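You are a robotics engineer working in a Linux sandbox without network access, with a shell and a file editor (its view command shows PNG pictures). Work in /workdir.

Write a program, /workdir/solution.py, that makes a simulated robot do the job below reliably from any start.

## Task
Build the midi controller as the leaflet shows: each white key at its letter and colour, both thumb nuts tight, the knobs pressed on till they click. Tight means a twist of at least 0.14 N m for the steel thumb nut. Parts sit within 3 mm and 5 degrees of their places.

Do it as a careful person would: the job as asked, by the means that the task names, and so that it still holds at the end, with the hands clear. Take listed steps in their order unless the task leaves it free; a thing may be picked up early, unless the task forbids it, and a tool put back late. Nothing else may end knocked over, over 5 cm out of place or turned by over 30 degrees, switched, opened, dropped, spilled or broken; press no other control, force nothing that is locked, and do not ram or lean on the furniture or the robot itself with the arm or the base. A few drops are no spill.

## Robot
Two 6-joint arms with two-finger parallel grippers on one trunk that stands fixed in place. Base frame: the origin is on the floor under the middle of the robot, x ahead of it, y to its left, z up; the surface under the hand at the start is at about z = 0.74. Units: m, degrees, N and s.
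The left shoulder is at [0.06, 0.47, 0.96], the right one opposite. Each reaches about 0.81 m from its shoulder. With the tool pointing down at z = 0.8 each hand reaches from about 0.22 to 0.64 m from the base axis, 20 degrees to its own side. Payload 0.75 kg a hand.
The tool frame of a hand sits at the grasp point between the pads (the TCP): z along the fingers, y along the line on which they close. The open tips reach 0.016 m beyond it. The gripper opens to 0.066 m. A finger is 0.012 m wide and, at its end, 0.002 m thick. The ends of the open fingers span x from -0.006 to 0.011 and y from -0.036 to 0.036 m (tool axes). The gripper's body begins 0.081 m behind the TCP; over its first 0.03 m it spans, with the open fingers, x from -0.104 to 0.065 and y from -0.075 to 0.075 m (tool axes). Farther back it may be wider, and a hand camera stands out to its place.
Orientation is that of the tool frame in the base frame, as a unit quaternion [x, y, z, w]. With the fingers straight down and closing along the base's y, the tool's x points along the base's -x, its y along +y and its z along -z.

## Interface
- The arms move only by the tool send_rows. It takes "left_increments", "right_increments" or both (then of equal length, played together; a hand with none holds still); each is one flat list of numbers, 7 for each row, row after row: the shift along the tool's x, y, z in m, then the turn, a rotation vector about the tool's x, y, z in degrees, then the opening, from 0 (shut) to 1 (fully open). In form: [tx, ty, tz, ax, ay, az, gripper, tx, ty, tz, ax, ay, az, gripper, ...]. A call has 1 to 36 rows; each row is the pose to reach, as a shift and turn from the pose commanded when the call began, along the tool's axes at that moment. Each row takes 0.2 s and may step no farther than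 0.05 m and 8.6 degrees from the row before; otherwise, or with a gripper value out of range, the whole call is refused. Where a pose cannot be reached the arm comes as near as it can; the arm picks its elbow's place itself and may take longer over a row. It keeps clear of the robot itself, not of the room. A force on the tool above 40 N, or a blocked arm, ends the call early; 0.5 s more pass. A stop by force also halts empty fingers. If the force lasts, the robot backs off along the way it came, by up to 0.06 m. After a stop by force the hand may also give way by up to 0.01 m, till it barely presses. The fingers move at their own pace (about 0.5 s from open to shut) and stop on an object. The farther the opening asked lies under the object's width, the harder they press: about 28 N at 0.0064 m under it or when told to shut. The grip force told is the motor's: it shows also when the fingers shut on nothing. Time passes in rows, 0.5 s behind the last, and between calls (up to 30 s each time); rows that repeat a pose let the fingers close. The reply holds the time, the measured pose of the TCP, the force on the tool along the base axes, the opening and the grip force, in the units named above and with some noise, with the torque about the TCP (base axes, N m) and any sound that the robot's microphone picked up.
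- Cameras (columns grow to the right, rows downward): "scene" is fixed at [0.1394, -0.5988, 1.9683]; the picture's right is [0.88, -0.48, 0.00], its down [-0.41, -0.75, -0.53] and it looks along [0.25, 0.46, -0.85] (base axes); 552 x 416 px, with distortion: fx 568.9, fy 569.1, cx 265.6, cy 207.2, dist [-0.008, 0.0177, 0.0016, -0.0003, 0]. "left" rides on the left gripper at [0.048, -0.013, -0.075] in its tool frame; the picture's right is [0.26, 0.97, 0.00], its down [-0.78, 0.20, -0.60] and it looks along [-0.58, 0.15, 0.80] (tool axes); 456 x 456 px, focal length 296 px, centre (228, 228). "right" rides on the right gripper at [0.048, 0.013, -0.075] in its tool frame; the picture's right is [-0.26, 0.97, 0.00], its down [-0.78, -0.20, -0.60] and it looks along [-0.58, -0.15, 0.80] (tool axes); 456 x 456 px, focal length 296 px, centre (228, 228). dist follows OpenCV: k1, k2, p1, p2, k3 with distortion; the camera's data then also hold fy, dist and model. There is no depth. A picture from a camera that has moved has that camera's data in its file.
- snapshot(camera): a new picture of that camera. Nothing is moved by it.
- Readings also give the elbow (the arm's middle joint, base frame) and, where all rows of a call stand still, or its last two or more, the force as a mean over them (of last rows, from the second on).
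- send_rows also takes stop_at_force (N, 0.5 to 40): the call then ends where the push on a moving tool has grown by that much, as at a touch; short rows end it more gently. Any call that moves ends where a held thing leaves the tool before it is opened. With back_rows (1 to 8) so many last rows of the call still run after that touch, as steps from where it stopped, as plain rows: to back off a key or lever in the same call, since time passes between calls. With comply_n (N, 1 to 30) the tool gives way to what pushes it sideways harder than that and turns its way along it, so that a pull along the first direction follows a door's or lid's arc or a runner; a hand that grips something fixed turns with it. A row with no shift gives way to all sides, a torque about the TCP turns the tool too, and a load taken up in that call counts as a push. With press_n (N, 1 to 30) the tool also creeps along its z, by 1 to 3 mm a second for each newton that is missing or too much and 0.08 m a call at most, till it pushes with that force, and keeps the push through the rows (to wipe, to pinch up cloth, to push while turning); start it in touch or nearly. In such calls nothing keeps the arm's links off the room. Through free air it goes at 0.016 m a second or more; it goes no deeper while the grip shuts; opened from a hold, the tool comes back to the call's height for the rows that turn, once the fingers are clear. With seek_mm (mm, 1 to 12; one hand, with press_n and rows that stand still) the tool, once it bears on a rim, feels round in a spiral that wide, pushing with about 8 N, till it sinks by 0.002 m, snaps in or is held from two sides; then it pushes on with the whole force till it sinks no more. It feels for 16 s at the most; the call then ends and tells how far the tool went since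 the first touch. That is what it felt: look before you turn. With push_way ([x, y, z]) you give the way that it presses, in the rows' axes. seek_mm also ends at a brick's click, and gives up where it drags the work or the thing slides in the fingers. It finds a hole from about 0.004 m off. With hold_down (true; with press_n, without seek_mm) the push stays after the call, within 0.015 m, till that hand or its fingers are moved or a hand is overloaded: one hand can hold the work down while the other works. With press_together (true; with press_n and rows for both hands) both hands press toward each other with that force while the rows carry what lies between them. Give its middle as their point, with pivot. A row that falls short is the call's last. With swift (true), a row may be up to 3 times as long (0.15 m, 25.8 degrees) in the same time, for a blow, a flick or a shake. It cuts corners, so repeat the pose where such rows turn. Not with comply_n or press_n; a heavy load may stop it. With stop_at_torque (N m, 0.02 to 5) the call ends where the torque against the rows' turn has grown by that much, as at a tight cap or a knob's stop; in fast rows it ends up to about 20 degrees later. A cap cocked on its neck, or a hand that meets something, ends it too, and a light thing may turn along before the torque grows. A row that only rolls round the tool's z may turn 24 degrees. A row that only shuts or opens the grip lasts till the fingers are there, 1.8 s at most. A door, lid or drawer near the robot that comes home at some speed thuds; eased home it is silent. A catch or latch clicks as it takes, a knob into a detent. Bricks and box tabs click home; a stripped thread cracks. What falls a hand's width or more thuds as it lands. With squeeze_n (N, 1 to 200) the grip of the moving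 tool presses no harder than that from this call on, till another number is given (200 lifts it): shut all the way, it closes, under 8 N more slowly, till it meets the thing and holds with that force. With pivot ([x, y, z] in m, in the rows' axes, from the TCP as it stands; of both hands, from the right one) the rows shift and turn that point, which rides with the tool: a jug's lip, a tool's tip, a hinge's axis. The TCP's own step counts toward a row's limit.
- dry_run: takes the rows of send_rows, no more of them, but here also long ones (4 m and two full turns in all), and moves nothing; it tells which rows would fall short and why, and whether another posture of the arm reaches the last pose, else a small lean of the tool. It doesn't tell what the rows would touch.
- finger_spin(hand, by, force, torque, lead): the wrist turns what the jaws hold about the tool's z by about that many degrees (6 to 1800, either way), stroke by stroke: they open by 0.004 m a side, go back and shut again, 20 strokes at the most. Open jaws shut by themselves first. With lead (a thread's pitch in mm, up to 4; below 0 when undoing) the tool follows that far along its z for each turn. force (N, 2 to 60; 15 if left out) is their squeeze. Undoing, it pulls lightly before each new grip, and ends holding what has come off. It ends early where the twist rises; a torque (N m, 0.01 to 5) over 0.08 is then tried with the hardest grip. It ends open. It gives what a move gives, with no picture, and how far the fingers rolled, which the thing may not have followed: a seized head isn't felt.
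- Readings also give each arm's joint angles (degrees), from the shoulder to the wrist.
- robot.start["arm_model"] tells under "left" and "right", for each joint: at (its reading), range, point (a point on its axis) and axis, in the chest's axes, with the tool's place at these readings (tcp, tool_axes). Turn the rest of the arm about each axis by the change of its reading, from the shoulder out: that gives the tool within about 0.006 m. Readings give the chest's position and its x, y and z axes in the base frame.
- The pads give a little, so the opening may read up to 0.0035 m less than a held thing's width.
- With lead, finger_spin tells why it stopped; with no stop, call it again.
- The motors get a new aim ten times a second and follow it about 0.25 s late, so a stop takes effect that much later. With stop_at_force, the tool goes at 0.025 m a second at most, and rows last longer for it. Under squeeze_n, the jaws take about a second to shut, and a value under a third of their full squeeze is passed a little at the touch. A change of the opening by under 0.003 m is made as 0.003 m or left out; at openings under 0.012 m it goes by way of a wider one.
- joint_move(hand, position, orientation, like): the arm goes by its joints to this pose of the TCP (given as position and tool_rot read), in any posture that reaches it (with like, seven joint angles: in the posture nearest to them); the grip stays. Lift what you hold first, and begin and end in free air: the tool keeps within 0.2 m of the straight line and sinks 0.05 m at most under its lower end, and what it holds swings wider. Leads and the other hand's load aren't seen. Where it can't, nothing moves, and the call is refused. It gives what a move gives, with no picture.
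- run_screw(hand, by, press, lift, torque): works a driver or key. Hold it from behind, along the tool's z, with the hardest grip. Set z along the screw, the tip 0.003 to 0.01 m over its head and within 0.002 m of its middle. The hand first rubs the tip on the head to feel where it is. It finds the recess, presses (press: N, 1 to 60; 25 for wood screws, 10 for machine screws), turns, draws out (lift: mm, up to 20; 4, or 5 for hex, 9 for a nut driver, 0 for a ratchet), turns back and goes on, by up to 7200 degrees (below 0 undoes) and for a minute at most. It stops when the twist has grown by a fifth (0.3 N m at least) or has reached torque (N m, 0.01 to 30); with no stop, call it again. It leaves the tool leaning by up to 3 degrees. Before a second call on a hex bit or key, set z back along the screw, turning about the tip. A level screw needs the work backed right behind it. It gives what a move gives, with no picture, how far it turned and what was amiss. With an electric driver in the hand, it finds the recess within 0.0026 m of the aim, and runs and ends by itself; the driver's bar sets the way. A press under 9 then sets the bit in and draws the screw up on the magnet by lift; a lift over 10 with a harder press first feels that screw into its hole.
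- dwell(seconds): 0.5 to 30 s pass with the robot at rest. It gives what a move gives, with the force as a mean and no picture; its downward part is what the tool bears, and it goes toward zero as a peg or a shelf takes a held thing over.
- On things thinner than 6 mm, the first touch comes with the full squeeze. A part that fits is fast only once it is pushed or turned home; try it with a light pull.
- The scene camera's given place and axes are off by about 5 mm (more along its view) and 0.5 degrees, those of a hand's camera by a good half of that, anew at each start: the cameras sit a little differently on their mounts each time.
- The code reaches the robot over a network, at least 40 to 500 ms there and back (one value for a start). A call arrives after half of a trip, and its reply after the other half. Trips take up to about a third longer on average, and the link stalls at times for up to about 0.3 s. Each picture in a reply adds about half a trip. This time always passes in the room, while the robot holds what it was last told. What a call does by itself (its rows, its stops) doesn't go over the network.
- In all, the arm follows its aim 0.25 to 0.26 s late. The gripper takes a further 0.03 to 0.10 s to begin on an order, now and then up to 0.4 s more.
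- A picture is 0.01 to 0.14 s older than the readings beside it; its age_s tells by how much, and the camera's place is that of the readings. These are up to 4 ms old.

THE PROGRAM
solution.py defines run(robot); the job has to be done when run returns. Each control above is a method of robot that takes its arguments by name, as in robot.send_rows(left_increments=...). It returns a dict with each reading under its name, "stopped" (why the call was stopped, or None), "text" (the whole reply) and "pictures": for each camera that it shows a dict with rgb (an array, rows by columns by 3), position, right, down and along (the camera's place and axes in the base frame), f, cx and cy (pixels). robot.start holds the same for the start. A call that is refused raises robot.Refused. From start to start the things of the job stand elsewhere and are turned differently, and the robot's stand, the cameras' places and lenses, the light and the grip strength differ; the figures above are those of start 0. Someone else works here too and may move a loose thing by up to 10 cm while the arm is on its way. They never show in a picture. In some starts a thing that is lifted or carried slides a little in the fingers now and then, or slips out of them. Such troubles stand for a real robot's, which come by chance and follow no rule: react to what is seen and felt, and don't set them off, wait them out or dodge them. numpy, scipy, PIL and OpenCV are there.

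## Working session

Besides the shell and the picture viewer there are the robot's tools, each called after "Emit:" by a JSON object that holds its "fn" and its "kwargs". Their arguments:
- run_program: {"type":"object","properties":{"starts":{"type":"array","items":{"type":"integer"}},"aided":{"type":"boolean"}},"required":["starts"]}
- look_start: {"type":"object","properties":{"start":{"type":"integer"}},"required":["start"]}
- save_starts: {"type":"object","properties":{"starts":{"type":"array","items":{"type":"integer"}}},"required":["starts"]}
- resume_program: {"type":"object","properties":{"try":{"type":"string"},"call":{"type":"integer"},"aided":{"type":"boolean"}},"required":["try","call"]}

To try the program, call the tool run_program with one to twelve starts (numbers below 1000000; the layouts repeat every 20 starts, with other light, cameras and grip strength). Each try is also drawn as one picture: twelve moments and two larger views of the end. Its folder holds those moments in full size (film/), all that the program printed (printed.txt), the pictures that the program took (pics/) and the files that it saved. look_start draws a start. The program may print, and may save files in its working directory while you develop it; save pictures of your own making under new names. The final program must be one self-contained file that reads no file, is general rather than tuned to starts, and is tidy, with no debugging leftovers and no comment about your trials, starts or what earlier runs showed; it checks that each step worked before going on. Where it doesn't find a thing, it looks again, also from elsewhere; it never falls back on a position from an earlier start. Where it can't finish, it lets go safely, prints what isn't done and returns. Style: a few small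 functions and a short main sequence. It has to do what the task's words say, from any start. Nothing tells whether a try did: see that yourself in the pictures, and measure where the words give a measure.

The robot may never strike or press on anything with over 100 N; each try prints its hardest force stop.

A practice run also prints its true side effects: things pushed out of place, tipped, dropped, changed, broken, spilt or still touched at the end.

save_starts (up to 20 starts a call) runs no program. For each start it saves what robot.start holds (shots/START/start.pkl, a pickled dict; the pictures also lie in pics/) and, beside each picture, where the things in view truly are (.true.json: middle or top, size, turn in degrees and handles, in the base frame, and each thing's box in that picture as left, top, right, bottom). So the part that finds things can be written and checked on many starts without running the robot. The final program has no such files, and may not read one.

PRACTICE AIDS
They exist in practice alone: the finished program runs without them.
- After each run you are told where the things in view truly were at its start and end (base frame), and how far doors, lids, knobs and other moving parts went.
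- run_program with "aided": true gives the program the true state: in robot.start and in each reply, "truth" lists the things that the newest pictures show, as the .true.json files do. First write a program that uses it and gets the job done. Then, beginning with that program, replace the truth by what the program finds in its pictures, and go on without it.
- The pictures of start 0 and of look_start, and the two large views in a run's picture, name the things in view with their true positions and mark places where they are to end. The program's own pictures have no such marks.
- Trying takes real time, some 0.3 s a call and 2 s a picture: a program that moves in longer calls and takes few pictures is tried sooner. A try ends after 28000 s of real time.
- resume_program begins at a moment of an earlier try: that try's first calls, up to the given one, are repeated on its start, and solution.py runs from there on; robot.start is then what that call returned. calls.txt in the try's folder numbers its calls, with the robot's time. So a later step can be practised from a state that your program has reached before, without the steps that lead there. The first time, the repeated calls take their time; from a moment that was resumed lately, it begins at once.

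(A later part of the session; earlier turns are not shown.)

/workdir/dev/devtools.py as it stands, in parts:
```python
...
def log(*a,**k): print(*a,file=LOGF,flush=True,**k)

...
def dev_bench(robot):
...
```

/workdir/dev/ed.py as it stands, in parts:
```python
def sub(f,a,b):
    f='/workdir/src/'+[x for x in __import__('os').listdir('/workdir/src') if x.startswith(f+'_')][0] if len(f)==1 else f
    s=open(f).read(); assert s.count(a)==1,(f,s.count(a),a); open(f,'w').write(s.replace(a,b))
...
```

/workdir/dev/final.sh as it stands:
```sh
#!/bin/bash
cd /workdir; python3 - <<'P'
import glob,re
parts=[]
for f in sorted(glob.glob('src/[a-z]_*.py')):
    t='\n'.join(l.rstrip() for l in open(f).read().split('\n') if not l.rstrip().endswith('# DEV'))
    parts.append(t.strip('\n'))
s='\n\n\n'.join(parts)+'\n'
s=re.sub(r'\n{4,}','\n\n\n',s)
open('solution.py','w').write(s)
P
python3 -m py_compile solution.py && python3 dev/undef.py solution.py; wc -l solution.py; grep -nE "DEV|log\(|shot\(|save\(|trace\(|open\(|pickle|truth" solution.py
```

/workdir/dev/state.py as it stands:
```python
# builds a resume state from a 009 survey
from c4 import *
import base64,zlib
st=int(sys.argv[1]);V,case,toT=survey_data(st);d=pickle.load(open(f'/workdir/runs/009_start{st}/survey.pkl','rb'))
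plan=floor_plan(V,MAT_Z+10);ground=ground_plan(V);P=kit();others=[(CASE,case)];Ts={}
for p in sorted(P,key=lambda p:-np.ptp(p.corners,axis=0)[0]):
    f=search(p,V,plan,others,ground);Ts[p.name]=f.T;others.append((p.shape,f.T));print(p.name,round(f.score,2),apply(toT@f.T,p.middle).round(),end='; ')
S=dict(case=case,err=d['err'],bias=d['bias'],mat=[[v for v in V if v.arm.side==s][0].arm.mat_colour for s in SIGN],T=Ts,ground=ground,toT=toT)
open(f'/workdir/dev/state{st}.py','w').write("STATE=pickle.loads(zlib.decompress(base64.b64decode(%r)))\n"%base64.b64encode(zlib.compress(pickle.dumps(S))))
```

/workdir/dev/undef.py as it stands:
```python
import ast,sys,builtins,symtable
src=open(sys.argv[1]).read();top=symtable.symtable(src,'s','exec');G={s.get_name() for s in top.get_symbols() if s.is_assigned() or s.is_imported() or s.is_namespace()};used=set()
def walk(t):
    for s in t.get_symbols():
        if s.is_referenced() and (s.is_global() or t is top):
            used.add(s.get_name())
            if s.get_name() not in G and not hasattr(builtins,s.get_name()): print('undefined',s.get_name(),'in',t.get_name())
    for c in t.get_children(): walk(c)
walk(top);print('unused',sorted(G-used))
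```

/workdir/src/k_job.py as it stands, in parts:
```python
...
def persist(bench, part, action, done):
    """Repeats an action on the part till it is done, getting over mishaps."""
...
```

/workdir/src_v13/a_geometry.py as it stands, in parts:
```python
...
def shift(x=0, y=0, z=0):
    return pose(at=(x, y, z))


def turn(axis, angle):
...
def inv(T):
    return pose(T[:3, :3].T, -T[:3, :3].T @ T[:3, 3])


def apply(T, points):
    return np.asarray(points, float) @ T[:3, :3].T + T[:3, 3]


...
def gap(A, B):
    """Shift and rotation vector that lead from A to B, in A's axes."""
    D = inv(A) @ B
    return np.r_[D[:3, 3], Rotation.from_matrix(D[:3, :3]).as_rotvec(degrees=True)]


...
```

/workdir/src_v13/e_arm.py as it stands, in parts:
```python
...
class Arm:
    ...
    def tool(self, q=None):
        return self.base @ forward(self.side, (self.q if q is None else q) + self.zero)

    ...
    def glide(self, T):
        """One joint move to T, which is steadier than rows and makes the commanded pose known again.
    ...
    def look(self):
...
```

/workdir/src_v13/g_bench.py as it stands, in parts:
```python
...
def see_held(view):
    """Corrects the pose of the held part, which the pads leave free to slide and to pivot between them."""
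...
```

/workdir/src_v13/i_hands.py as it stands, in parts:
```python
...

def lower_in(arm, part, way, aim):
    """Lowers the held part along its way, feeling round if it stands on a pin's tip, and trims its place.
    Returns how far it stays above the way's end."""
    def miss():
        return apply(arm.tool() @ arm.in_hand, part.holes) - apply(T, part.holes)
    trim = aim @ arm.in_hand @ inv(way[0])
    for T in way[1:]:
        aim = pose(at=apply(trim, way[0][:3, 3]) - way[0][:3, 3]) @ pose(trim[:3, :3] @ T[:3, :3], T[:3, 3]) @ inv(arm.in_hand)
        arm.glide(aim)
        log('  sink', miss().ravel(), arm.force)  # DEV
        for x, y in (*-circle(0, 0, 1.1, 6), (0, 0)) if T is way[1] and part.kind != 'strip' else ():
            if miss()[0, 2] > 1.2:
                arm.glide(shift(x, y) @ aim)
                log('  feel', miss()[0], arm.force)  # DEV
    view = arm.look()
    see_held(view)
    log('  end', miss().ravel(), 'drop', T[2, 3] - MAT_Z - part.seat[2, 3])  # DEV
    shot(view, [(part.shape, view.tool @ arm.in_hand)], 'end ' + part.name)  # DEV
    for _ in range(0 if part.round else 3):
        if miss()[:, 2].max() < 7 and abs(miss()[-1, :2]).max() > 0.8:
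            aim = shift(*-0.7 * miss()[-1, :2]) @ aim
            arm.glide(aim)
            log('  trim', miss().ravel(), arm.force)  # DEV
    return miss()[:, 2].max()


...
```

```bash
cd /workdir; cat dev/devtools.py | cut -c1-260 | head -70; cat dev/mkr.sh; cat dev/res.py; grep -H "CHECKPOINT A#" runs/03[0-6]*/log.txt runs/029*/log.txt
```

```text
import pickle,time,base64,zlib
np.set_printoptions(suppress=True,precision=2,linewidth=170)
def pack(v): return dict(rgb=v.rgb.astype(np.uint8),camera=v.camera,covered=np.packbits(v.covered),q=v.q,tool=v.tool,side=v.arm.side,mat=v.arm.mat_colour,mount=v.arm.mount)
def save(name,x): pickle.dump(x,open(name+'.pkl','wb'))
SHOTS=[]
def shot(view,items,tag=''):
    im=cv2.resize((255*(view.rgb/255)**0.7).astype(np.uint8),None,fx=1.5,fy=1.5,interpolation=cv2.INTER_CUBIC)
    for k,(shape,T) in enumerate(items):
        rows=view.edges(shape,T,[o for o in items if o[0] is not shape])
        if len(rows):
            for p in (view.project(rows,T)[0]+0.5)*1.5-0.5: cv2.circle(im,tuple((p*16).round().astype(int)),10,[(0,255,255),(255,255,0),(255,0,255),(0,255,0)][k%4],-1,cv2.LINE_AA,4)
    cv2.putText(im,tag,(5,20),0,0.6,(255,255,0),2);SHOTS.append(tag);save('v%03d'%len(SHOTS),pack(view)|dict(rgb=cv2.imencode('.png',view.rgb.astype(np.uint8))[1],items=[T for _,T in items],tag=tag,opening=view.arm.opening,in_hand=view.arm.in_hand,truth=view.a
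LOGF=open('log.txt','w') if __name__!='__main__' else None
def log(*a,**k): print(*a,file=LOGF,flush=True,**k)

class Counted:
    """Counts calls; keeps truth."""
    def __init__(s,robot,n=0,start=None): s.robot,s.n,s.start,s.Refused,s.truth,s.last,s.clock=robot,n,start or robot.start,robot.Refused,None,None,0
    def __getattr__(s,name):
        def f(**k):
            s.n+=1;r=getattr(s.robot,name)(**k);s.last=name;s.clock=r.get('clock')
            extra=[l for l in r['text'].split('\n') if not l.startswith(('left_','right_','clock','chest')) and name!='snapshot' and 'joints allow' not in l and 'stops so far' not in l]
            if extra: log('  SAID',s.n,extra)
            if name=='snapshot': s.truth=r.get('truth')
            return r
        return f
ARMKEYS='camera_biases base mount zero calibrated mat_colour grip gripped in_hand width parked commanded planned synced q opening force'.split()
def state_of(b):
    return dict(n=b.robot.n,before=b.before and (pack(b.before[0])|dict(rgb=cv2.imencode('.png',b.before[0].rgb.astype(np.uint8))[1]),b.before[1]),case=b.case,home=b.home,ground=b.ground,bare=b.bare,parts=[{k:v for k,v in vars(p).items() if k in('T','seated','
           arms=[{k:getattr(a,k) for k in ARMKEYS}|dict(held=a.held and b.parts.index(a.held),reply={k:v for k,v in a.reply.items() if k not in('pictures','truth','arm_model')}) for a in b.arms])
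def checkpoint(b,tag):
    save('ck_'+tag.replace(' ','_').replace('#','s'),state_of(b));save('trace',TRACE);log('CHECKPOINT',tag,b.robot.n,'cpu',round(time.process_time()))
def dev_bench(robot):
    if 'STATES' not in globals() or robot.start['clock']<1: return Bench(Counted(robot))
    STATE=min(STATES,key=lambda S:abs(max(a['reply']['clock'] for a in S['arms'])-robot.start['clock'])+sum(norm(np.array(max((a['reply'] for a in S['arms']),key=lambda r:r['clock'])[s+'_joint angles'])-robot.start[s+'_joint angles']) for s in SIGN))
    st=dict(robot.start);st['pictures']={s:dict(right=[1,0,0],down=[0,1,0],along=[0,0,1],position=[0,0,0]) for s in SIGN};st['stopped']=None
    b=Bench(Counted(robot,STATE['n'],st))
    for k in('case','home','ground','bare'): setattr(b,k,STATE[k])
    if STATE.get('before'):
        d,c=STATE['before'];v=View(cv2.imdecode(d['rgb'],1),d['camera'],np.unpackbits(d['covered'])[:456*456].reshape(456,456)>0);v.tool=d['tool'];v.q=d['q'];v.arm=b.arms[d['side']=='right'];b.before=v,c
    for p,d in zip(b.parts,STATE['parts']): vars(p).update(d)
    for a,d in zip(b.arms,STATE['arms']): vars(a).update(d);a.camera_biases=a.camera_biases or [d['camera_bias']];a.held=None if d['held'] is None else b.parts[d['held']]
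    return b
TRACE=[]
def trace(a,kind,q):
    r=a.reply;s=a.side
    TRACE.append(dict(kind=kind,side=s,n=getattr(a.robot,'n',0),call=getattr(a.robot,'last',None),t=getattr(a.robot,'clock',0),q=q,aim=inverse(s,a.commanded) if hasattr(a,'commanded') else q,planned=getattr(a,'planned',q),F=a.force,M=r[s+'_moment'],w=a.opening
def said(a): return [l for l in a.reply['text'].split('\n') if not l.startswith(('left_','right_','clock','chest'))]
SIG={(0.3344, 0.1139, 0.9953): 0, (0.3335, 0.1171, 1.0508): 1, (0.2883, 0.015, 1.0469): 2, (0.2776, 0.0818, 1.0841): 3, (0.342, 0.0878, 1.0338): 4, (0.3756, 0.1818, 1.0033): 5, (0.3418, 0.0884, 1.0255): 6, (0.35, 0.0401, 0.9662): 7, (0.3459, 0.0703, 1.0095): 8
def which(robot): return SIG[min(SIG,key=lambda s:norm(np.array(s)-robot.start["left_position"]))]
#!/bin/bash
# usage: mkr.sh main.py run:checkpoint ... ; prints the calls to resume from
cd /workdir; m=$1; shift; python3 - "$@" <<'P' > /tmp/state.py
import sys,glob,pickle,zlib,base64
S=[]
for a in sys.argv[1:]:
    r,t=a.split(':');d=glob.glob('/workdir/runs/'+r)[0];S.append(pickle.load(open(f'{d}/ck_{t}.pkl','rb')));print(d.split('/')[-1],S[-1]['n'],file=sys.stderr)
print('STATES=pickle.loads(zlib.decompress(base64.b64decode(%r)))'%base64.b64encode(zlib.compress(pickle.dumps(S))))
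P
cat src/[a-z]_*.py dev/devtools.py /tmp/state.py "$m" > solution.py; python3 -m py_compile solution.py
def restored(robot):
    st=dict(robot.start);st['pictures']={s:dict(right=[1,0,0],down=[0,1,0],along=[0,0,1],position=[0,0,0]) for s in SIGN}
    class R:
        start=st;log=[]
        def __getattr__(s,n):
            def f(**k):
                r=getattr(robot,n)(**k);R.log.append((n,k,{a:b for a,b in r.items() if a not in('pictures','truth')}));return r
            return f
    b=Bench(R());b.case=b.home=STATE['case'];b.ground=STATE['ground']
    for a,e,bias,m in zip(b.arms,STATE['err'],STATE['bias'],STATE['mat']):
        a.base,a.mount,a.zero=a.corrections(e);a.camera_bias=bias;a.mat_colour=m;a.margin=6
    for p in b.parts: p.T=STATE['T'][p.name]
    b.part={p.name:p for p in b.parts}
    return b
runs/030_start40/log.txt:CHECKPOINT A# key 1279 cpu 123
runs/030_start41/log.txt:CHECKPOINT A# key 855 cpu 122
runs/030_start43/log.txt:CHECKPOINT A# key 1058 cpu 148
runs/030_start44/log.txt:CHECKPOINT A# key 1174 cpu 132
runs/030_start45/log.txt:CHECKPOINT A# key 1069 cpu 132
runs/030_start47/log.txt:CHECKPOINT A# key 1154 cpu 140
runs/030_start50/log.txt:CHECKPOINT A# key 1058 cpu 123
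runs/030_start53/log.txt:CHECKPOINT A# key 1100 cpu 146
runs/030_start54/log.txt:CHECKPOINT A# key 919 cpu 123
runs/030_start55/log.txt:CHECKPOINT A# key 1231 cpu 181
runs/030_start59/log.txt:CHECKPOINT A# key 917 cpu 139
runs/030_start66/log.txt:CHECKPOINT A# key 1266 cpu 181
runs/031_start49/log.txt:CHECKPOINT A# key 1030 cpu 174
runs/031_start51/log.txt:CHECKPOINT A# key 1105 cpu 223
runs/031_start52/log.txt:CHECKPOINT A# key 1052 cpu 159
runs/031_start56/log.txt:CHECKPOINT A# key 942 cpu 163
runs/031_start57/log.txt:CHECKPOINT A# key 923 cpu 148
runs/031_start60/log.txt:CHECKPOINT A# key 1376 cpu 319
runs/031_start62/log.txt:CHECKPOINT A# key 844 cpu 170
runs/031_start68/log.txt:CHECKPOINT A# key 905 cpu 166
runs/031_start70/log.txt:CHECKPOINT A# key 1404 cpu 162
runs/031_start74/log.txt:CHECKPOINT A# key 934 cpu 168
runs/031_start78/log.txt:CHECKPOINT A# key 1175 cpu 271
runs/036_start100/log.txt:CHECKPOINT A# key 1186 cpu 160
runs/036_start101/log.txt:CHECKPOINT A# key 930 cpu 157
runs/036_start103/log.txt:CHECKPOINT A# key 1209 cpu 160
runs/036_start104/log.txt:CHECKPOINT A# key 1025 cpu 168
runs/036_start106/log.txt:CHECKPOINT A# key 1001 cpu 181
runs/036_start107/log.txt:CHECKPOINT A# key 975 cpu 173
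runs/036_start108/log.txt:CHECKPOINT A# key 903 cpu 162
runs/036_start110/log.txt:CHECKPOINT A# key 1139 cpu 152
runs/036_start111/log.txt:CHECKPOINT A# key 1046 cpu 138
runs/036_start112/log.txt:CHECKPOINT A# key 1225 cpu 138
runs/036_start113/log.txt:CHECKPOINT A# key 1207 cpu 256
runs/036_start114/log.txt:CHECKPOINT A# key 1121 cpu 167
runs/029_start29/log.txt:CHECKPOINT A# key 838 cpu 136
runs/029_start30/log.txt:CHECKPOINT A# key 919 cpu 115
runs/029_start31/log.txt:CHECKPOINT A# key 981 cpu 132
runs/029_start32/log.txt:CHECKPOINT A# key 1366 cpu 137
runs/029_start34/log.txt:CHECKPOINT A# key 1287 cpu 129
runs/029_start36/log.txt:CHECKPOINT A# key 740 cpu 111
runs/029_start37/log.txt:CHECKPOINT A# key 720 cpu 121
runs/029_start39/log.txt:CHECKPOINT A# key 756 cpu 134
runs/029_start42/log.txt:CHECKPOINT A# key 859 cpu 156
runs/029_start46/log.txt:CHECKPOINT A# key 944 cpu 117
runs/029_start48/log.txt:CHECKPOINT A# key 834 cpu 158
runs/029_start58/log.txt:CHECKPOINT A# key 985 cpu 165
```

```bash
cd /workdir; cat > /tmp/e.py <<'E'
from ed import *
sub('i','''def lower_in(arm, part, way, aim):''','''def swing_home(arm, T, aim):
    """While only one end of the held rail is on its stud, swings the other to and fro and down. Returns the last aim."""
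    holes = arm.held.holes[:2]
    for yaw in (0.4, -0.8, 1.2, -1.6, 2.0, -2.4):
        proud = (apply(arm.tool() @ arm.in_hand, holes) - apply(T, holes))[:, 2]
        log('  swing', proud, arm.force)  # DEV
        if not proud.min() < 9 < proud.max():
            break
        stud = T @ shift(*holes[proud.argmin()])
        aim = stud @ turn('z', yaw) @ turn('y', 0.5 * np.sign(proud[1] - proud[0])) @ inv(stud) @ aim
        arm.glide(aim)
        see_held(arm.look())
    return aim


def lower_in(arm, part, way, aim):''')
sub('i','''    for _ in range(0 if part.round else 3):
        if miss()''','''    if part.kind == 'rail':
        aim = swing_home(arm, T, aim)
    for _ in range(0 if part.round else 3):
        if miss()''')
E
dev/py /tmp/e.py; diff -r src src_v13; grep -n "holes" src/d_kit.py; grep -n -A3 "^def shift" src/a_geometry.py
cat > dev/m13.py <<'E'
import traceback
END,YAW=0,0.9
_way_in=way_in
TRIES=[0]
def way_in(bench,arm,part):
    w=_way_in(bench,arm,part)
    if part.kind=='rail' and TRIES[0]==0:
        s=shift(*part.holes[END]);w=[T@s@turn('z',YAW)@inv(s) for T in w]
    return w
_lower_in=lower_in
def lower_in(*a):
    TRIES[0]+=1;r=_lower_in(*a);print('lowered',round(r,1));return r
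def run(robot):
    b=dev_bench(robot);log('start')
    try:
        p=b.parts[14];persist(b,p,advance,lambda:p.seated and p.fast)
        print('case',gap(b.home,b.case))
    except Exception as e:
        print(traceback.format_exc()[-300:]);log(traceback.format_exc())
E
dev/mkr.sh dev/m13.py 030_start53:As_key 036_start101:As_key 036_start108:As_key
```

```text
diff -r src/i_hands.py src_v13/i_hands.py
170,184d169
< def swing_home(arm, T, aim):
<     """While only one end of the held rail is on its stud, swings the other to and fro and down. Returns the last aim."""
<     holes = arm.held.holes[:2]
<     for yaw in (0.4, -0.8, 1.2, -1.6, 2.0, -2.4):
<         proud = (apply(arm.tool() @ arm.in_hand, holes) - apply(T, holes))[:, 2]
<         log('  swing', proud, arm.force)  # DEV
<         if not proud.min() < 9 < proud.max():
<             break
<         stud = T @ shift(*holes[proud.argmin()])
<         aim = stud @ turn('z', yaw) @ turn('y', 0.5 * np.sign(proud[1] - proud[0])) @ inv(stud) @ aim
<         arm.glide(aim)
<         see_held(arm.look())
<     return aim
< 
< 
203,204d187
<     if part.kind == 'rail':
<         aim = swing_home(arm, T, aim)
93:def round_shape(drums, holes):
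97:    for z in holes:
154:    """seat is the part's place in the case and T where it is now, if that is known. holes go over pins that begin entry above the
157:    def __init__(self, name, kind, shape, colour, seat, holes, entry, drop, sites):
159:        self.holes, self.entry, self.drop = lifted(holes, 0), entry, drop
23:def shift(x=0, y=0, z=0):
24-    return pose(at=(x, y, z))
25-
26-
030_start53 1100
036_start101 930
036_start108 903
```

Emit:
{"fn": "resume_program", "kwargs": {"try": "036_start108", "call": 903}}

```text
start 108: the program ran to its end; ended at 1439 s after 62 calls; force stops 0; side effects: none; picture: runs/042_start108/film.png
truly, at the start (base frame, m): contact strip middle [0.45, -0.3, 0.762], turned -90.0 degrees; low c key middle [0.567, 0.203, 0.756], turned -90.0 degrees; black key middle [0.565, -0.22, 0.761], turned -90.0 degrees; d key middle [0.402, 0.151, 0.756], turned -90.0 degrees; black key middle [0.565, -0.261, 0.761], turned -90.0 degrees; e key middle [0.567, 0.099, 0.756], turned -90.0 degrees; f key middle [0.421, 0.31, 0.754], turned 138.0 degrees; black key middle [0.565, -0.302, 0.761], turned -90.0 degrees; g key middle [0.402, 0.099, 0.756], turned -90.0 degrees; black key middle [0.565, -0.343, 0.761], turned -90.0 degrees; a key middle [0.567, 0.151, 0.756], turned -90.0 degrees; black key middle [0.636, -0.486, 0.752], turned -73.0 degrees; b key middle [0.402, 0.203, 0.756], turned -90.0 degrees; high c key middle [0.567, 0.255, 0.756], turned -90.0 degrees; control rail middle [0.31, -0.044, 0.759], turned 89.0 degrees; steel thumb nut middle [0.294, -0.243, 0.75], turned 94.0 degrees
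truly, at the end (base frame, m): contact strip middle [0.467, -0.06, 0.764], turned -89.0 degrees; low c key middle [0.486, 0.021, 0.776], turned -90.0 degrees; black key middle [0.51, -0.057, 0.781], turned -89.0 degrees; d key middle [0.487, -0.002, 0.776], turned -90.0 degrees; black key middle [0.511, -0.084, 0.781], turned -89.0 degrees; e key middle [0.487, -0.025, 0.776], turned -89.0 degrees; f key middle [0.487, -0.049, 0.776], turned -90.0 degrees; black key middle [0.51, 0.012, 0.781], turned -89.0 degrees; g key middle [0.487, -0.072, 0.776], turned -90.0 degrees; black key middle [0.511, -0.111, 0.781], turned -90.0 degrees; a key middle [0.488, -0.096, 0.776], turned -90.0 degrees; black key middle [0.51, -0.016, 0.781], turned -88.0 degrees; b key middle [0.487, -0.119, 0.776], turned -90.0 degrees; high c key middle [0.487, -0.142, 0.776], turned -90.0 degrees; control rail middle [0.545, -0.06, 0.8], turned -89.0 degrees; steel thumb nut middle [0.364, -0.021, 0.759], turned 46.0 degrees
lowered 5.4
case [-35.46  -0.51  -0.58   0.15   0.06   0.28]
```

```bash
cd /workdir; cut -c1-170 runs/042_start108/log.txt | tail -32
```

```text
MOVE control rail right [30  0  2] -30 0 seat t 1373.9
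  part control rail 0.9 0.9 257 [-0.57 -0.23  0.55 -0.28 -0.51  0.04]
  shot 1 fetch control rail
settle 1 [-0.13 -0.59 -0.13 -0.11 -0.59 -0.08]
  grip 45.4 [ 0.27 -0.27  1.3  -0.15  0.18 -0.05]
  held 0.73 180 [-0.73 -0.14 -0.24 -0.17  0.38  0.05] w 45.4
  case 0.78 528 (array([-0.98,  0.37, -0.89,  0.22,  0.17, -0.3 ]), np.float64(-0.9))
  miss [-6.12 -2.18 20.49 -3.05 -2.17 22.42 -4.58 -2.17 21.45]
  shot 2 hover control rail
settle 4 [-0.03 -0.56 -1.2   0.08 -0.56 -0.81  0.03 -0.56 -1.01]
  held 0.74 182 [-0.71 -0.16 -0.24 -0.16  0.03  0.03] w 45.4
  case 0.7 399 (array([ 0.44, -0.05,  0.51, -0.05, -0.08, -0.13]), np.float64(-0.4))
  miss [-0.77 -0.42 -2.17  0.05 -0.42 -0.72 -0.36 -0.42 -1.45]
  shot 3 hover control rail
settle 4 [ 0.26 -0.01 -1.63  0.39 -0.01 -1.6   0.32 -0.01 -1.61]
  sink [1.46 0.57 3.92 0.49 0.59 3.03 0.98 0.58 3.48] [2.2 1.9 3.3]
  feel [0.68 0.58 3.6 ] [10.8  5.6 -2.8]
  feel [-0.76 -0.02  3.02] [-4.3 -0.9 -2.6]
  feel [-0.12  0.07  2.34] [-9.9 -5.2  0.3]
  feel [-0.28  0.58  1.85] [-7.8 -5.2  1.2]
  feel [-0.22  0.76  1.54] [ 1.9 -0.7 -1.1]
  feel [-0.14  1.04  0.96] [ 5.6  3.4 -2.6]
  sink [-0.52  0.81  3.16 -0.8   0.82  2.7  -0.66  0.82  2.93] [0.8 1.8 1.6]
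  held 0.71 180 [-0.51 -0.17 -0.44 -0.11 -1.81  0.06] w 45.4
  end [-0.55  0.59 -0.98 -0.82  0.67  5.38 -0.68  0.63  2.2 ] drop 1.6816252518821102
  shot 4 end control rail
  swing [-0.98  5.38] [0.8 1.8 1.6]
  case 0.75 903 (array([-0.21, -0.08, -0.41, -0.19,  0.15,  0.35]), np.float64(-0.8))
  case 0.76 1295 (array([ 0.48, -0.19,  0.25,  0.16,  0.01,  0.  ]), np.float64(-0.6))
  seat control rail 0.76 0.76 399 [-0.52 -0.4  -0.51 -0.53  1.39  1.66 -0.53  0.5   0.58]
  shot 5 in control rail
  shot 6 in control rail
```

```bash
cd /workdir; sed -i 's/^END,YAW=.*/END,YAW=0,-1.1/' dev/m13.py; dev/mkr.sh dev/m13.py 036_start108:As_key
```

```text
036_start108 903
```

Emit:
{"fn": "resume_program", "kwargs": {"try": "036_start108", "call": 903}}

```text
start 108: the program ran to its end; ended at 1447 s after 72 calls; force stops 0; side effects: none; picture: runs/043_start108/film.png
truly, at the start (base frame, m): contact strip middle [0.45, -0.3, 0.762], turned -90.0 degrees; low c key middle [0.567, 0.203, 0.756], turned -90.0 degrees; black key middle [0.565, -0.22, 0.761], turned -90.0 degrees; d key middle [0.402, 0.151, 0.756], turned -90.0 degrees; black key middle [0.565, -0.261, 0.761], turned -90.0 degrees; e key middle [0.567, 0.099, 0.756], turned -90.0 degrees; f key middle [0.421, 0.31, 0.754], turned 138.0 degrees; black key middle [0.565, -0.302, 0.761], turned -90.0 degrees; g key middle [0.402, 0.099, 0.756], turned -90.0 degrees; black key middle [0.565, -0.343, 0.761], turned -90.0 degrees; a key middle [0.567, 0.151, 0.756], turned -90.0 degrees; black key middle [0.636, -0.486, 0.752], turned -73.0 degrees; b key middle [0.402, 0.203, 0.756], turned -90.0 degrees; high c key middle [0.567, 0.255, 0.756], turned -90.0 degrees; control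 rail middle [0.31, -0.044, 0.759], turned 89.0 degrees; steel thumb nut middle [0.294, -0.243, 0.75], turned 94.0 degrees
truly, at the end (base frame, m): contact strip middle [0.467, -0.061, 0.764], turned -90.0 degrees; low c key middle [0.486, 0.021, 0.776], turned -90.0 degrees; black key middle [0.51, -0.058, 0.781], turned -89.0 degrees; d key middle [0.486, -0.003, 0.776], turned -90.0 degrees; black key middle [0.51, -0.084, 0.781], turned -90.0 degrees; e key middle [0.486, -0.026, 0.776], turned -90.0 degrees; f key middle [0.486, -0.049, 0.776], turned -90.0 degrees; black key middle [0.51, 0.012, 0.781], turned -89.0 degrees; g key middle [0.486, -0.073, 0.776], turned -90.0 degrees; black key middle [0.51, -0.112, 0.781], turned -90.0 degrees; a key middle [0.487, -0.096, 0.776], turned -90.0 degrees; black key middle [0.51, -0.017, 0.781], turned -89.0 degrees; b key middle [0.486, -0.12, 0.776], turned -90.0 degrees; high c key middle [0.486, -0.143, 0.776], turned -90.0 degrees; control rail middle [0.544, -0.062, 0.8], turned -90.0 degrees; steel thumb nut middle [0.364, -0.021, 0.759], turned 46.0 degrees
lowered 3.2
case [-36.13  -0.78  -0.46  -0.01   0.12  -0.01]
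```

```bash
cd /workdir; grep -E "sink|feel|  end|swing|trim|MISHAP|sticks|seat|MOVE" runs/043_start108/log.txt | cut -c1-150; sed -i 's/^END,YAW=.*/END,YAW=1,1.1/' dev/m13.py; dev/mkr.sh dev/m13.py 036_start108:As_key
```

```text
MOVE control rail right [30  0  2] -30 0 seat t 1373.9
  sink [ 1.3  -0.12  3.54  0.43 -0.08  3.54  0.86 -0.1   3.54] [-1.2 -0.2  3. ]
  feel [-0.34  0.16  3.01] [ 5.9  3.  -2.7]
  feel [-0.18  0.04  2.94] [-1.4  0.  -2.4]
  feel [-0.22  0.05  2.72] [-8.2 -3.4  2.2]
  feel [0.42 0.03 2.19] [-9.3 -6.6  2. ]
  feel [0.98 0.72 1.93] [3.4 1.9 0.4]
  feel [-0.26  0.94  1.04] [11.6  6.3 -2.6]
  sink [ 1.11  1.69 12.54  2.03  1.67 10.48  1.57  1.68 11.51] [-5.6 -4.7 10.9]
  end [ 1.33  0.53 -1.89  1.81  1.52 19.39  1.57  1.02  8.75] drop 2.646046388446848
  swing [-1.89 19.39] [-5.6 -4.7 10.9]
  swing [-2.13 20.09] [-12.7  -7.8  10.4]
  swing [-2.28 20.28] [8.9 4.3 4.4]
  swing [-1.47  4.56] [-7.7 -2.9  2.6]
  trim [ 1.   -0.59 -3.94  4.89 -0.64  2.47  2.94 -0.61 -0.74] [15.   6.2 -3.5]
  trim [ 0.91 -0.82 -3.82  4.45 -0.86  2.61  2.68 -0.84 -0.61] [16.   7.1 -4.3]
  trim [-0.13 -1.34 -3.51  3.33 -1.37  3.2   1.6  -1.36 -0.15] [15.6  8.5 -3.9]
  seat control rail 0.74 0.74 395 [ 0.74  0.18 -0.42  0.73  0.06  1.56  0.73  0.12  0.57]036_start108 903
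```

Emit:
{"fn": "resume_program", "kwargs": {"try": "036_start108", "call": 903}}

```text
start 108: the program ran to its end; ended at 1445 s after 72 calls; force stops 0; side effects: none; picture: runs/044_start108/film.png
truly, at the start (base frame, m): contact strip middle [0.45, -0.3, 0.762], turned -90.0 degrees; low c key middle [0.567, 0.203, 0.756], turned -90.0 degrees; black key middle [0.565, -0.22, 0.761], turned -90.0 degrees; d key middle [0.402, 0.151, 0.756], turned -90.0 degrees; black key middle [0.565, -0.261, 0.761], turned -90.0 degrees; e key middle [0.567, 0.099, 0.756], turned -90.0 degrees; f key middle [0.421, 0.31, 0.754], turned 138.0 degrees; black key middle [0.565, -0.302, 0.761], turned -90.0 degrees; g key middle [0.402, 0.099, 0.756], turned -90.0 degrees; black key middle [0.565, -0.343, 0.761], turned -90.0 degrees; a key middle [0.567, 0.151, 0.756], turned -90.0 degrees; black key middle [0.636, -0.486, 0.752], turned -73.0 degrees; b key middle [0.402, 0.203, 0.756], turned -90.0 degrees; high c key middle [0.567, 0.255, 0.756], turned -90.0 degrees; control rail middle [0.31, -0.044, 0.759], turned 89.0 degrees; steel thumb nut middle [0.294, -0.243, 0.75], turned 94.0 degrees
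truly, at the end (base frame, m): contact strip middle [0.467, -0.061, 0.764], turned -90.0 degrees; low c key middle [0.486, 0.021, 0.776], turned -90.0 degrees; black key middle [0.51, -0.058, 0.781], turned -89.0 degrees; d key middle [0.486, -0.002, 0.776], turned -90.0 degrees; black key middle [0.51, -0.084, 0.781], turned -90.0 degrees; e key middle [0.486, -0.026, 0.776], turned -90.0 degrees; f key middle [0.486, -0.049, 0.776], turned -90.0 degrees; black key middle [0.51, 0.012, 0.781], turned -89.0 degrees; g key middle [0.487, -0.073, 0.776], turned -90.0 degrees; black key middle [0.51, -0.111, 0.781], turned -90.0 degrees; a key middle [0.487, -0.096, 0.776], turned -90.0 degrees; black key middle [0.51, -0.016, 0.781], turned -89.0 degrees; b key middle [0.487, -0.119, 0.776], turned -90.0 degrees; high c key middle [0.487, -0.143, 0.776], turned -90.0 degrees; control rail middle [0.544, -0.061, 0.8], turned -90.0 degrees; steel thumb nut middle [0.364, -0.021, 0.759], turned 46.0 degrees
lowered 2.5
case [-35.91  -0.66  -0.63   0.04   0.12   0.2 ]
```

```bash
cd /workdir; grep -E "sink|feel|  end|swing|trim|MISHAP|sticks|seat|MOVE" runs/044_start108/log.txt | cut -c1-150
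```

```text
MOVE control rail right [30  0  2] -30 0 seat t 1373.9
  sink [1.7  0.63 3.02 0.76 0.64 2.56 1.23 0.63 2.79] [-5.8 -3.6  3.1]
  feel [0.67 0.75 2.67] [10.8  6.2 -3.1]
  feel [-0.7   0.67  2.77] [-3.  -1.3 -1.8]
  feel [-0.7   0.57  2.87] [-10.1  -5.2   0.9]
  feel [-0.03  0.87  2.59] [-10.7  -6.2   1.3]
  feel [0.34 0.87 2.46] [ 0.9 -0.5 -1.5]
  feel [0.9  1.15 1.98] [ 9.4  5.6 -3.2]
  feel [0.68 1.26 2.22] [ 1.1  0.7 -2.5]
  sink [2.1  0.39 8.11 2.32 0.4  6.59 2.21 0.4  7.35] [-0.8 -2.   7.8]
  end [ 1.55  0.34 18.71  2.6   1.19  0.39  2.08  0.77  9.55] drop 1.7303613247738667
  swing [18.71  0.39] [-0.8 -2.   7.8]
  swing [18.56  0.36] [-10.5  -7.1   4.8]
  swing [18.75  0.08] [-10.1  -7.4   8.4]
  swing [19.02  0.68] [-8.3 -5.3  7.4]
  swing [ 4.9  -0.27] [-6.5 -3.6  2.9]
  trim [ 3.58  0.46  2.1   0.85  0.57 -3.06  2.21  0.52 -0.48] [14.8  7.6 -3.4]
  trim [ 3.89 -0.38  2.52  0.84 -0.26 -2.91  2.37 -0.32 -0.19] [16.5  8.1 -4.4]
  trim [ 3.44 -0.9   2.53  0.34 -0.78 -2.61  1.89 -0.84 -0.04] [17.8 10.1 -5.9]
  seat control rail 0.76 0.76 396 [ 0.61 -0.14 -0.65  0.6  -0.1   1.49  0.61 -0.12  0.42]
```

```bash
cd /workdir; sed -i 's/^END,YAW=.*/END,YAW=0,-2.2/' dev/m13.py; dev/mkr.sh dev/m13.py 036_start108:As_key
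```

```text
036_start108 903
```

Emit:
{"fn": "resume_program", "kwargs": {"try": "036_start108", "call": 903}}

```text
start 108: the program ran to its end; ended at 1443 s after 68 calls; force stops 0; side effects: none; picture: runs/045_start108/film.png
truly, at the start (base frame, m): contact strip middle [0.45, -0.3, 0.762], turned -90.0 degrees; low c key middle [0.567, 0.203, 0.756], turned -90.0 degrees; black key middle [0.565, -0.22, 0.761], turned -90.0 degrees; d key middle [0.402, 0.151, 0.756], turned -90.0 degrees; black key middle [0.565, -0.261, 0.761], turned -90.0 degrees; e key middle [0.567, 0.099, 0.756], turned -90.0 degrees; f key middle [0.421, 0.31, 0.754], turned 138.0 degrees; black key middle [0.565, -0.302, 0.761], turned -90.0 degrees; g key middle [0.402, 0.099, 0.756], turned -90.0 degrees; black key middle [0.565, -0.343, 0.761], turned -90.0 degrees; a key middle [0.567, 0.151, 0.756], turned -90.0 degrees; black key middle [0.636, -0.486, 0.752], turned -73.0 degrees; b key middle [0.402, 0.203, 0.756], turned -90.0 degrees; high c key middle [0.567, 0.255, 0.756], turned -90.0 degrees; control rail middle [0.31, -0.044, 0.759], turned 89.0 degrees; steel thumb nut middle [0.294, -0.243, 0.75], turned 94.0 degrees
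truly, at the end (base frame, m): contact strip middle [0.465, -0.061, 0.764], turned -90.0 degrees; low c key middle [0.486, 0.02, 0.776], turned -91.0 degrees; black key middle [0.509, -0.058, 0.781], turned -90.0 degrees; d key middle [0.486, -0.003, 0.776], turned -91.0 degrees; black key middle [0.508, -0.085, 0.781], turned -91.0 degrees; e key middle [0.486, -0.026, 0.776], turned -90.0 degrees; f key middle [0.485, -0.05, 0.776], turned -91.0 degrees; black key middle [0.51, 0.011, 0.781], turned -90.0 degrees; g key middle [0.485, -0.073, 0.776], turned -91.0 degrees; black key middle [0.508, -0.112, 0.781], turned -91.0 degrees; a key middle [0.485, -0.096, 0.776], turned -91.0 degrees; black key middle [0.509, -0.017, 0.781], turned -89.0 degrees; b key middle [0.485, -0.12, 0.776], turned -90.0 degrees; high c key middle [0.485, -0.143, 0.776], turned -91.0 degrees; control rail middle [0.543, -0.063, 0.8], turned -91.0 degrees; steel thumb nut middle [0.364, -0.021, 0.759], turned 46.0 degrees
lowered 1.2
case [-37.18  -1.48  -0.67   0.04   0.22  -0.48]
```

```bash
cd /workdir; grep -E "sink|  end|swing|trim|MISHAP|sticks|seat|MOVE" runs/045_start108/log.txt | cut -c1-150; cp dev/final_037.py solution.py
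```

```text
MOVE control rail right [30  0  2] -30 0 seat t 1373.9
  sink [0.87 0.26 1.64 0.54 0.28 2.83 0.71 0.27 2.23] [-1.9 -1.   4.4]
  sink [ 2.07  1.93 13.32  3.24  1.87 11.87  2.66  1.9  12.6 ] [-12.3  -7.9  10.4]
  end [ 1.82  0.75 -0.77  3.29  1.67 20.41  2.55  1.21  9.82] drop 1.6167431816841145
  swing [-0.77 20.41] [-12.3  -7.9  10.4]
  swing [-0.86 20.54] [-6.9 -5.2 11.4]
  swing [-0.42 20.28] [7.2 1.1 6. ]
  swing [-0.81 20.41] [-12.6  -9.   12.7]
  swing [ 0.01 20.54] [7.  1.3 6.8]
  swing [-1.25  1.49] [-6.  -2.6  3. ]
  trim [ 0.86 -0.38 -2.26  8.72 -0.72  0.24  4.79 -0.55 -1.01] [15.7  8.2 -2.2]
  trim [-0.06 -1.64 -2.16  6.98 -1.95  0.65  3.46 -1.8  -0.75] [16.3  7.3 -3.6]
  trim [-0.12 -2.29 -1.98  5.97 -2.57  1.18  2.92 -2.43 -0.4 ] [15.8  7.5 -2.1]
  seat control rail 0.76 0.76 385 [ 0.89  0.08 -0.28  0.88 -0.18  1.86  0.89 -0.05  0.79]
```

```bash
cd /workdir; cp -r src src_v14; dev/final.sh; diff dev/final_037.py solution.py; cp solution.py dev/final_046.py
```

```text
unused ['run']
2075 solution.py
763:        picture = self.robot.snapshot(camera=self.side)['pictures'][self.side]
813:# Hues against the mat: log(red / green) and log(blue / green).
823:        logs = np.log((cv2.GaussianBlur(view.rgb, (0, 0), 1.0) + 4) / (view.arm.mat_colour + 4))
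1723a1724,1737
> def swing_home(arm, T, aim):
>     """While only one end of the held rail is on its stud, swings the other to and fro and down. Returns the last aim."""
>     holes = arm.held.holes[:2]
>     for yaw in (0.4, -0.8, 1.2, -1.6, 2.0, -2.4):
>         proud = (apply(arm.tool() @ arm.in_hand, holes) - apply(T, holes))[:, 2]
>         if not proud.min() < 9 < proud.max():
>             break
>         stud = T @ shift(*holes[proud.argmin()])
>         aim = stud @ turn('z', yaw) @ turn('y', 0.5 * np.sign(proud[1] - proud[0])) @ inv(stud) @ aim
>         arm.glide(aim)
>         see_held(arm.look())
>     return aim
> 
> 
1737a1752,1753
>     if part.kind == 'rail':
>         aim = swing_home(arm, T, aim)
```

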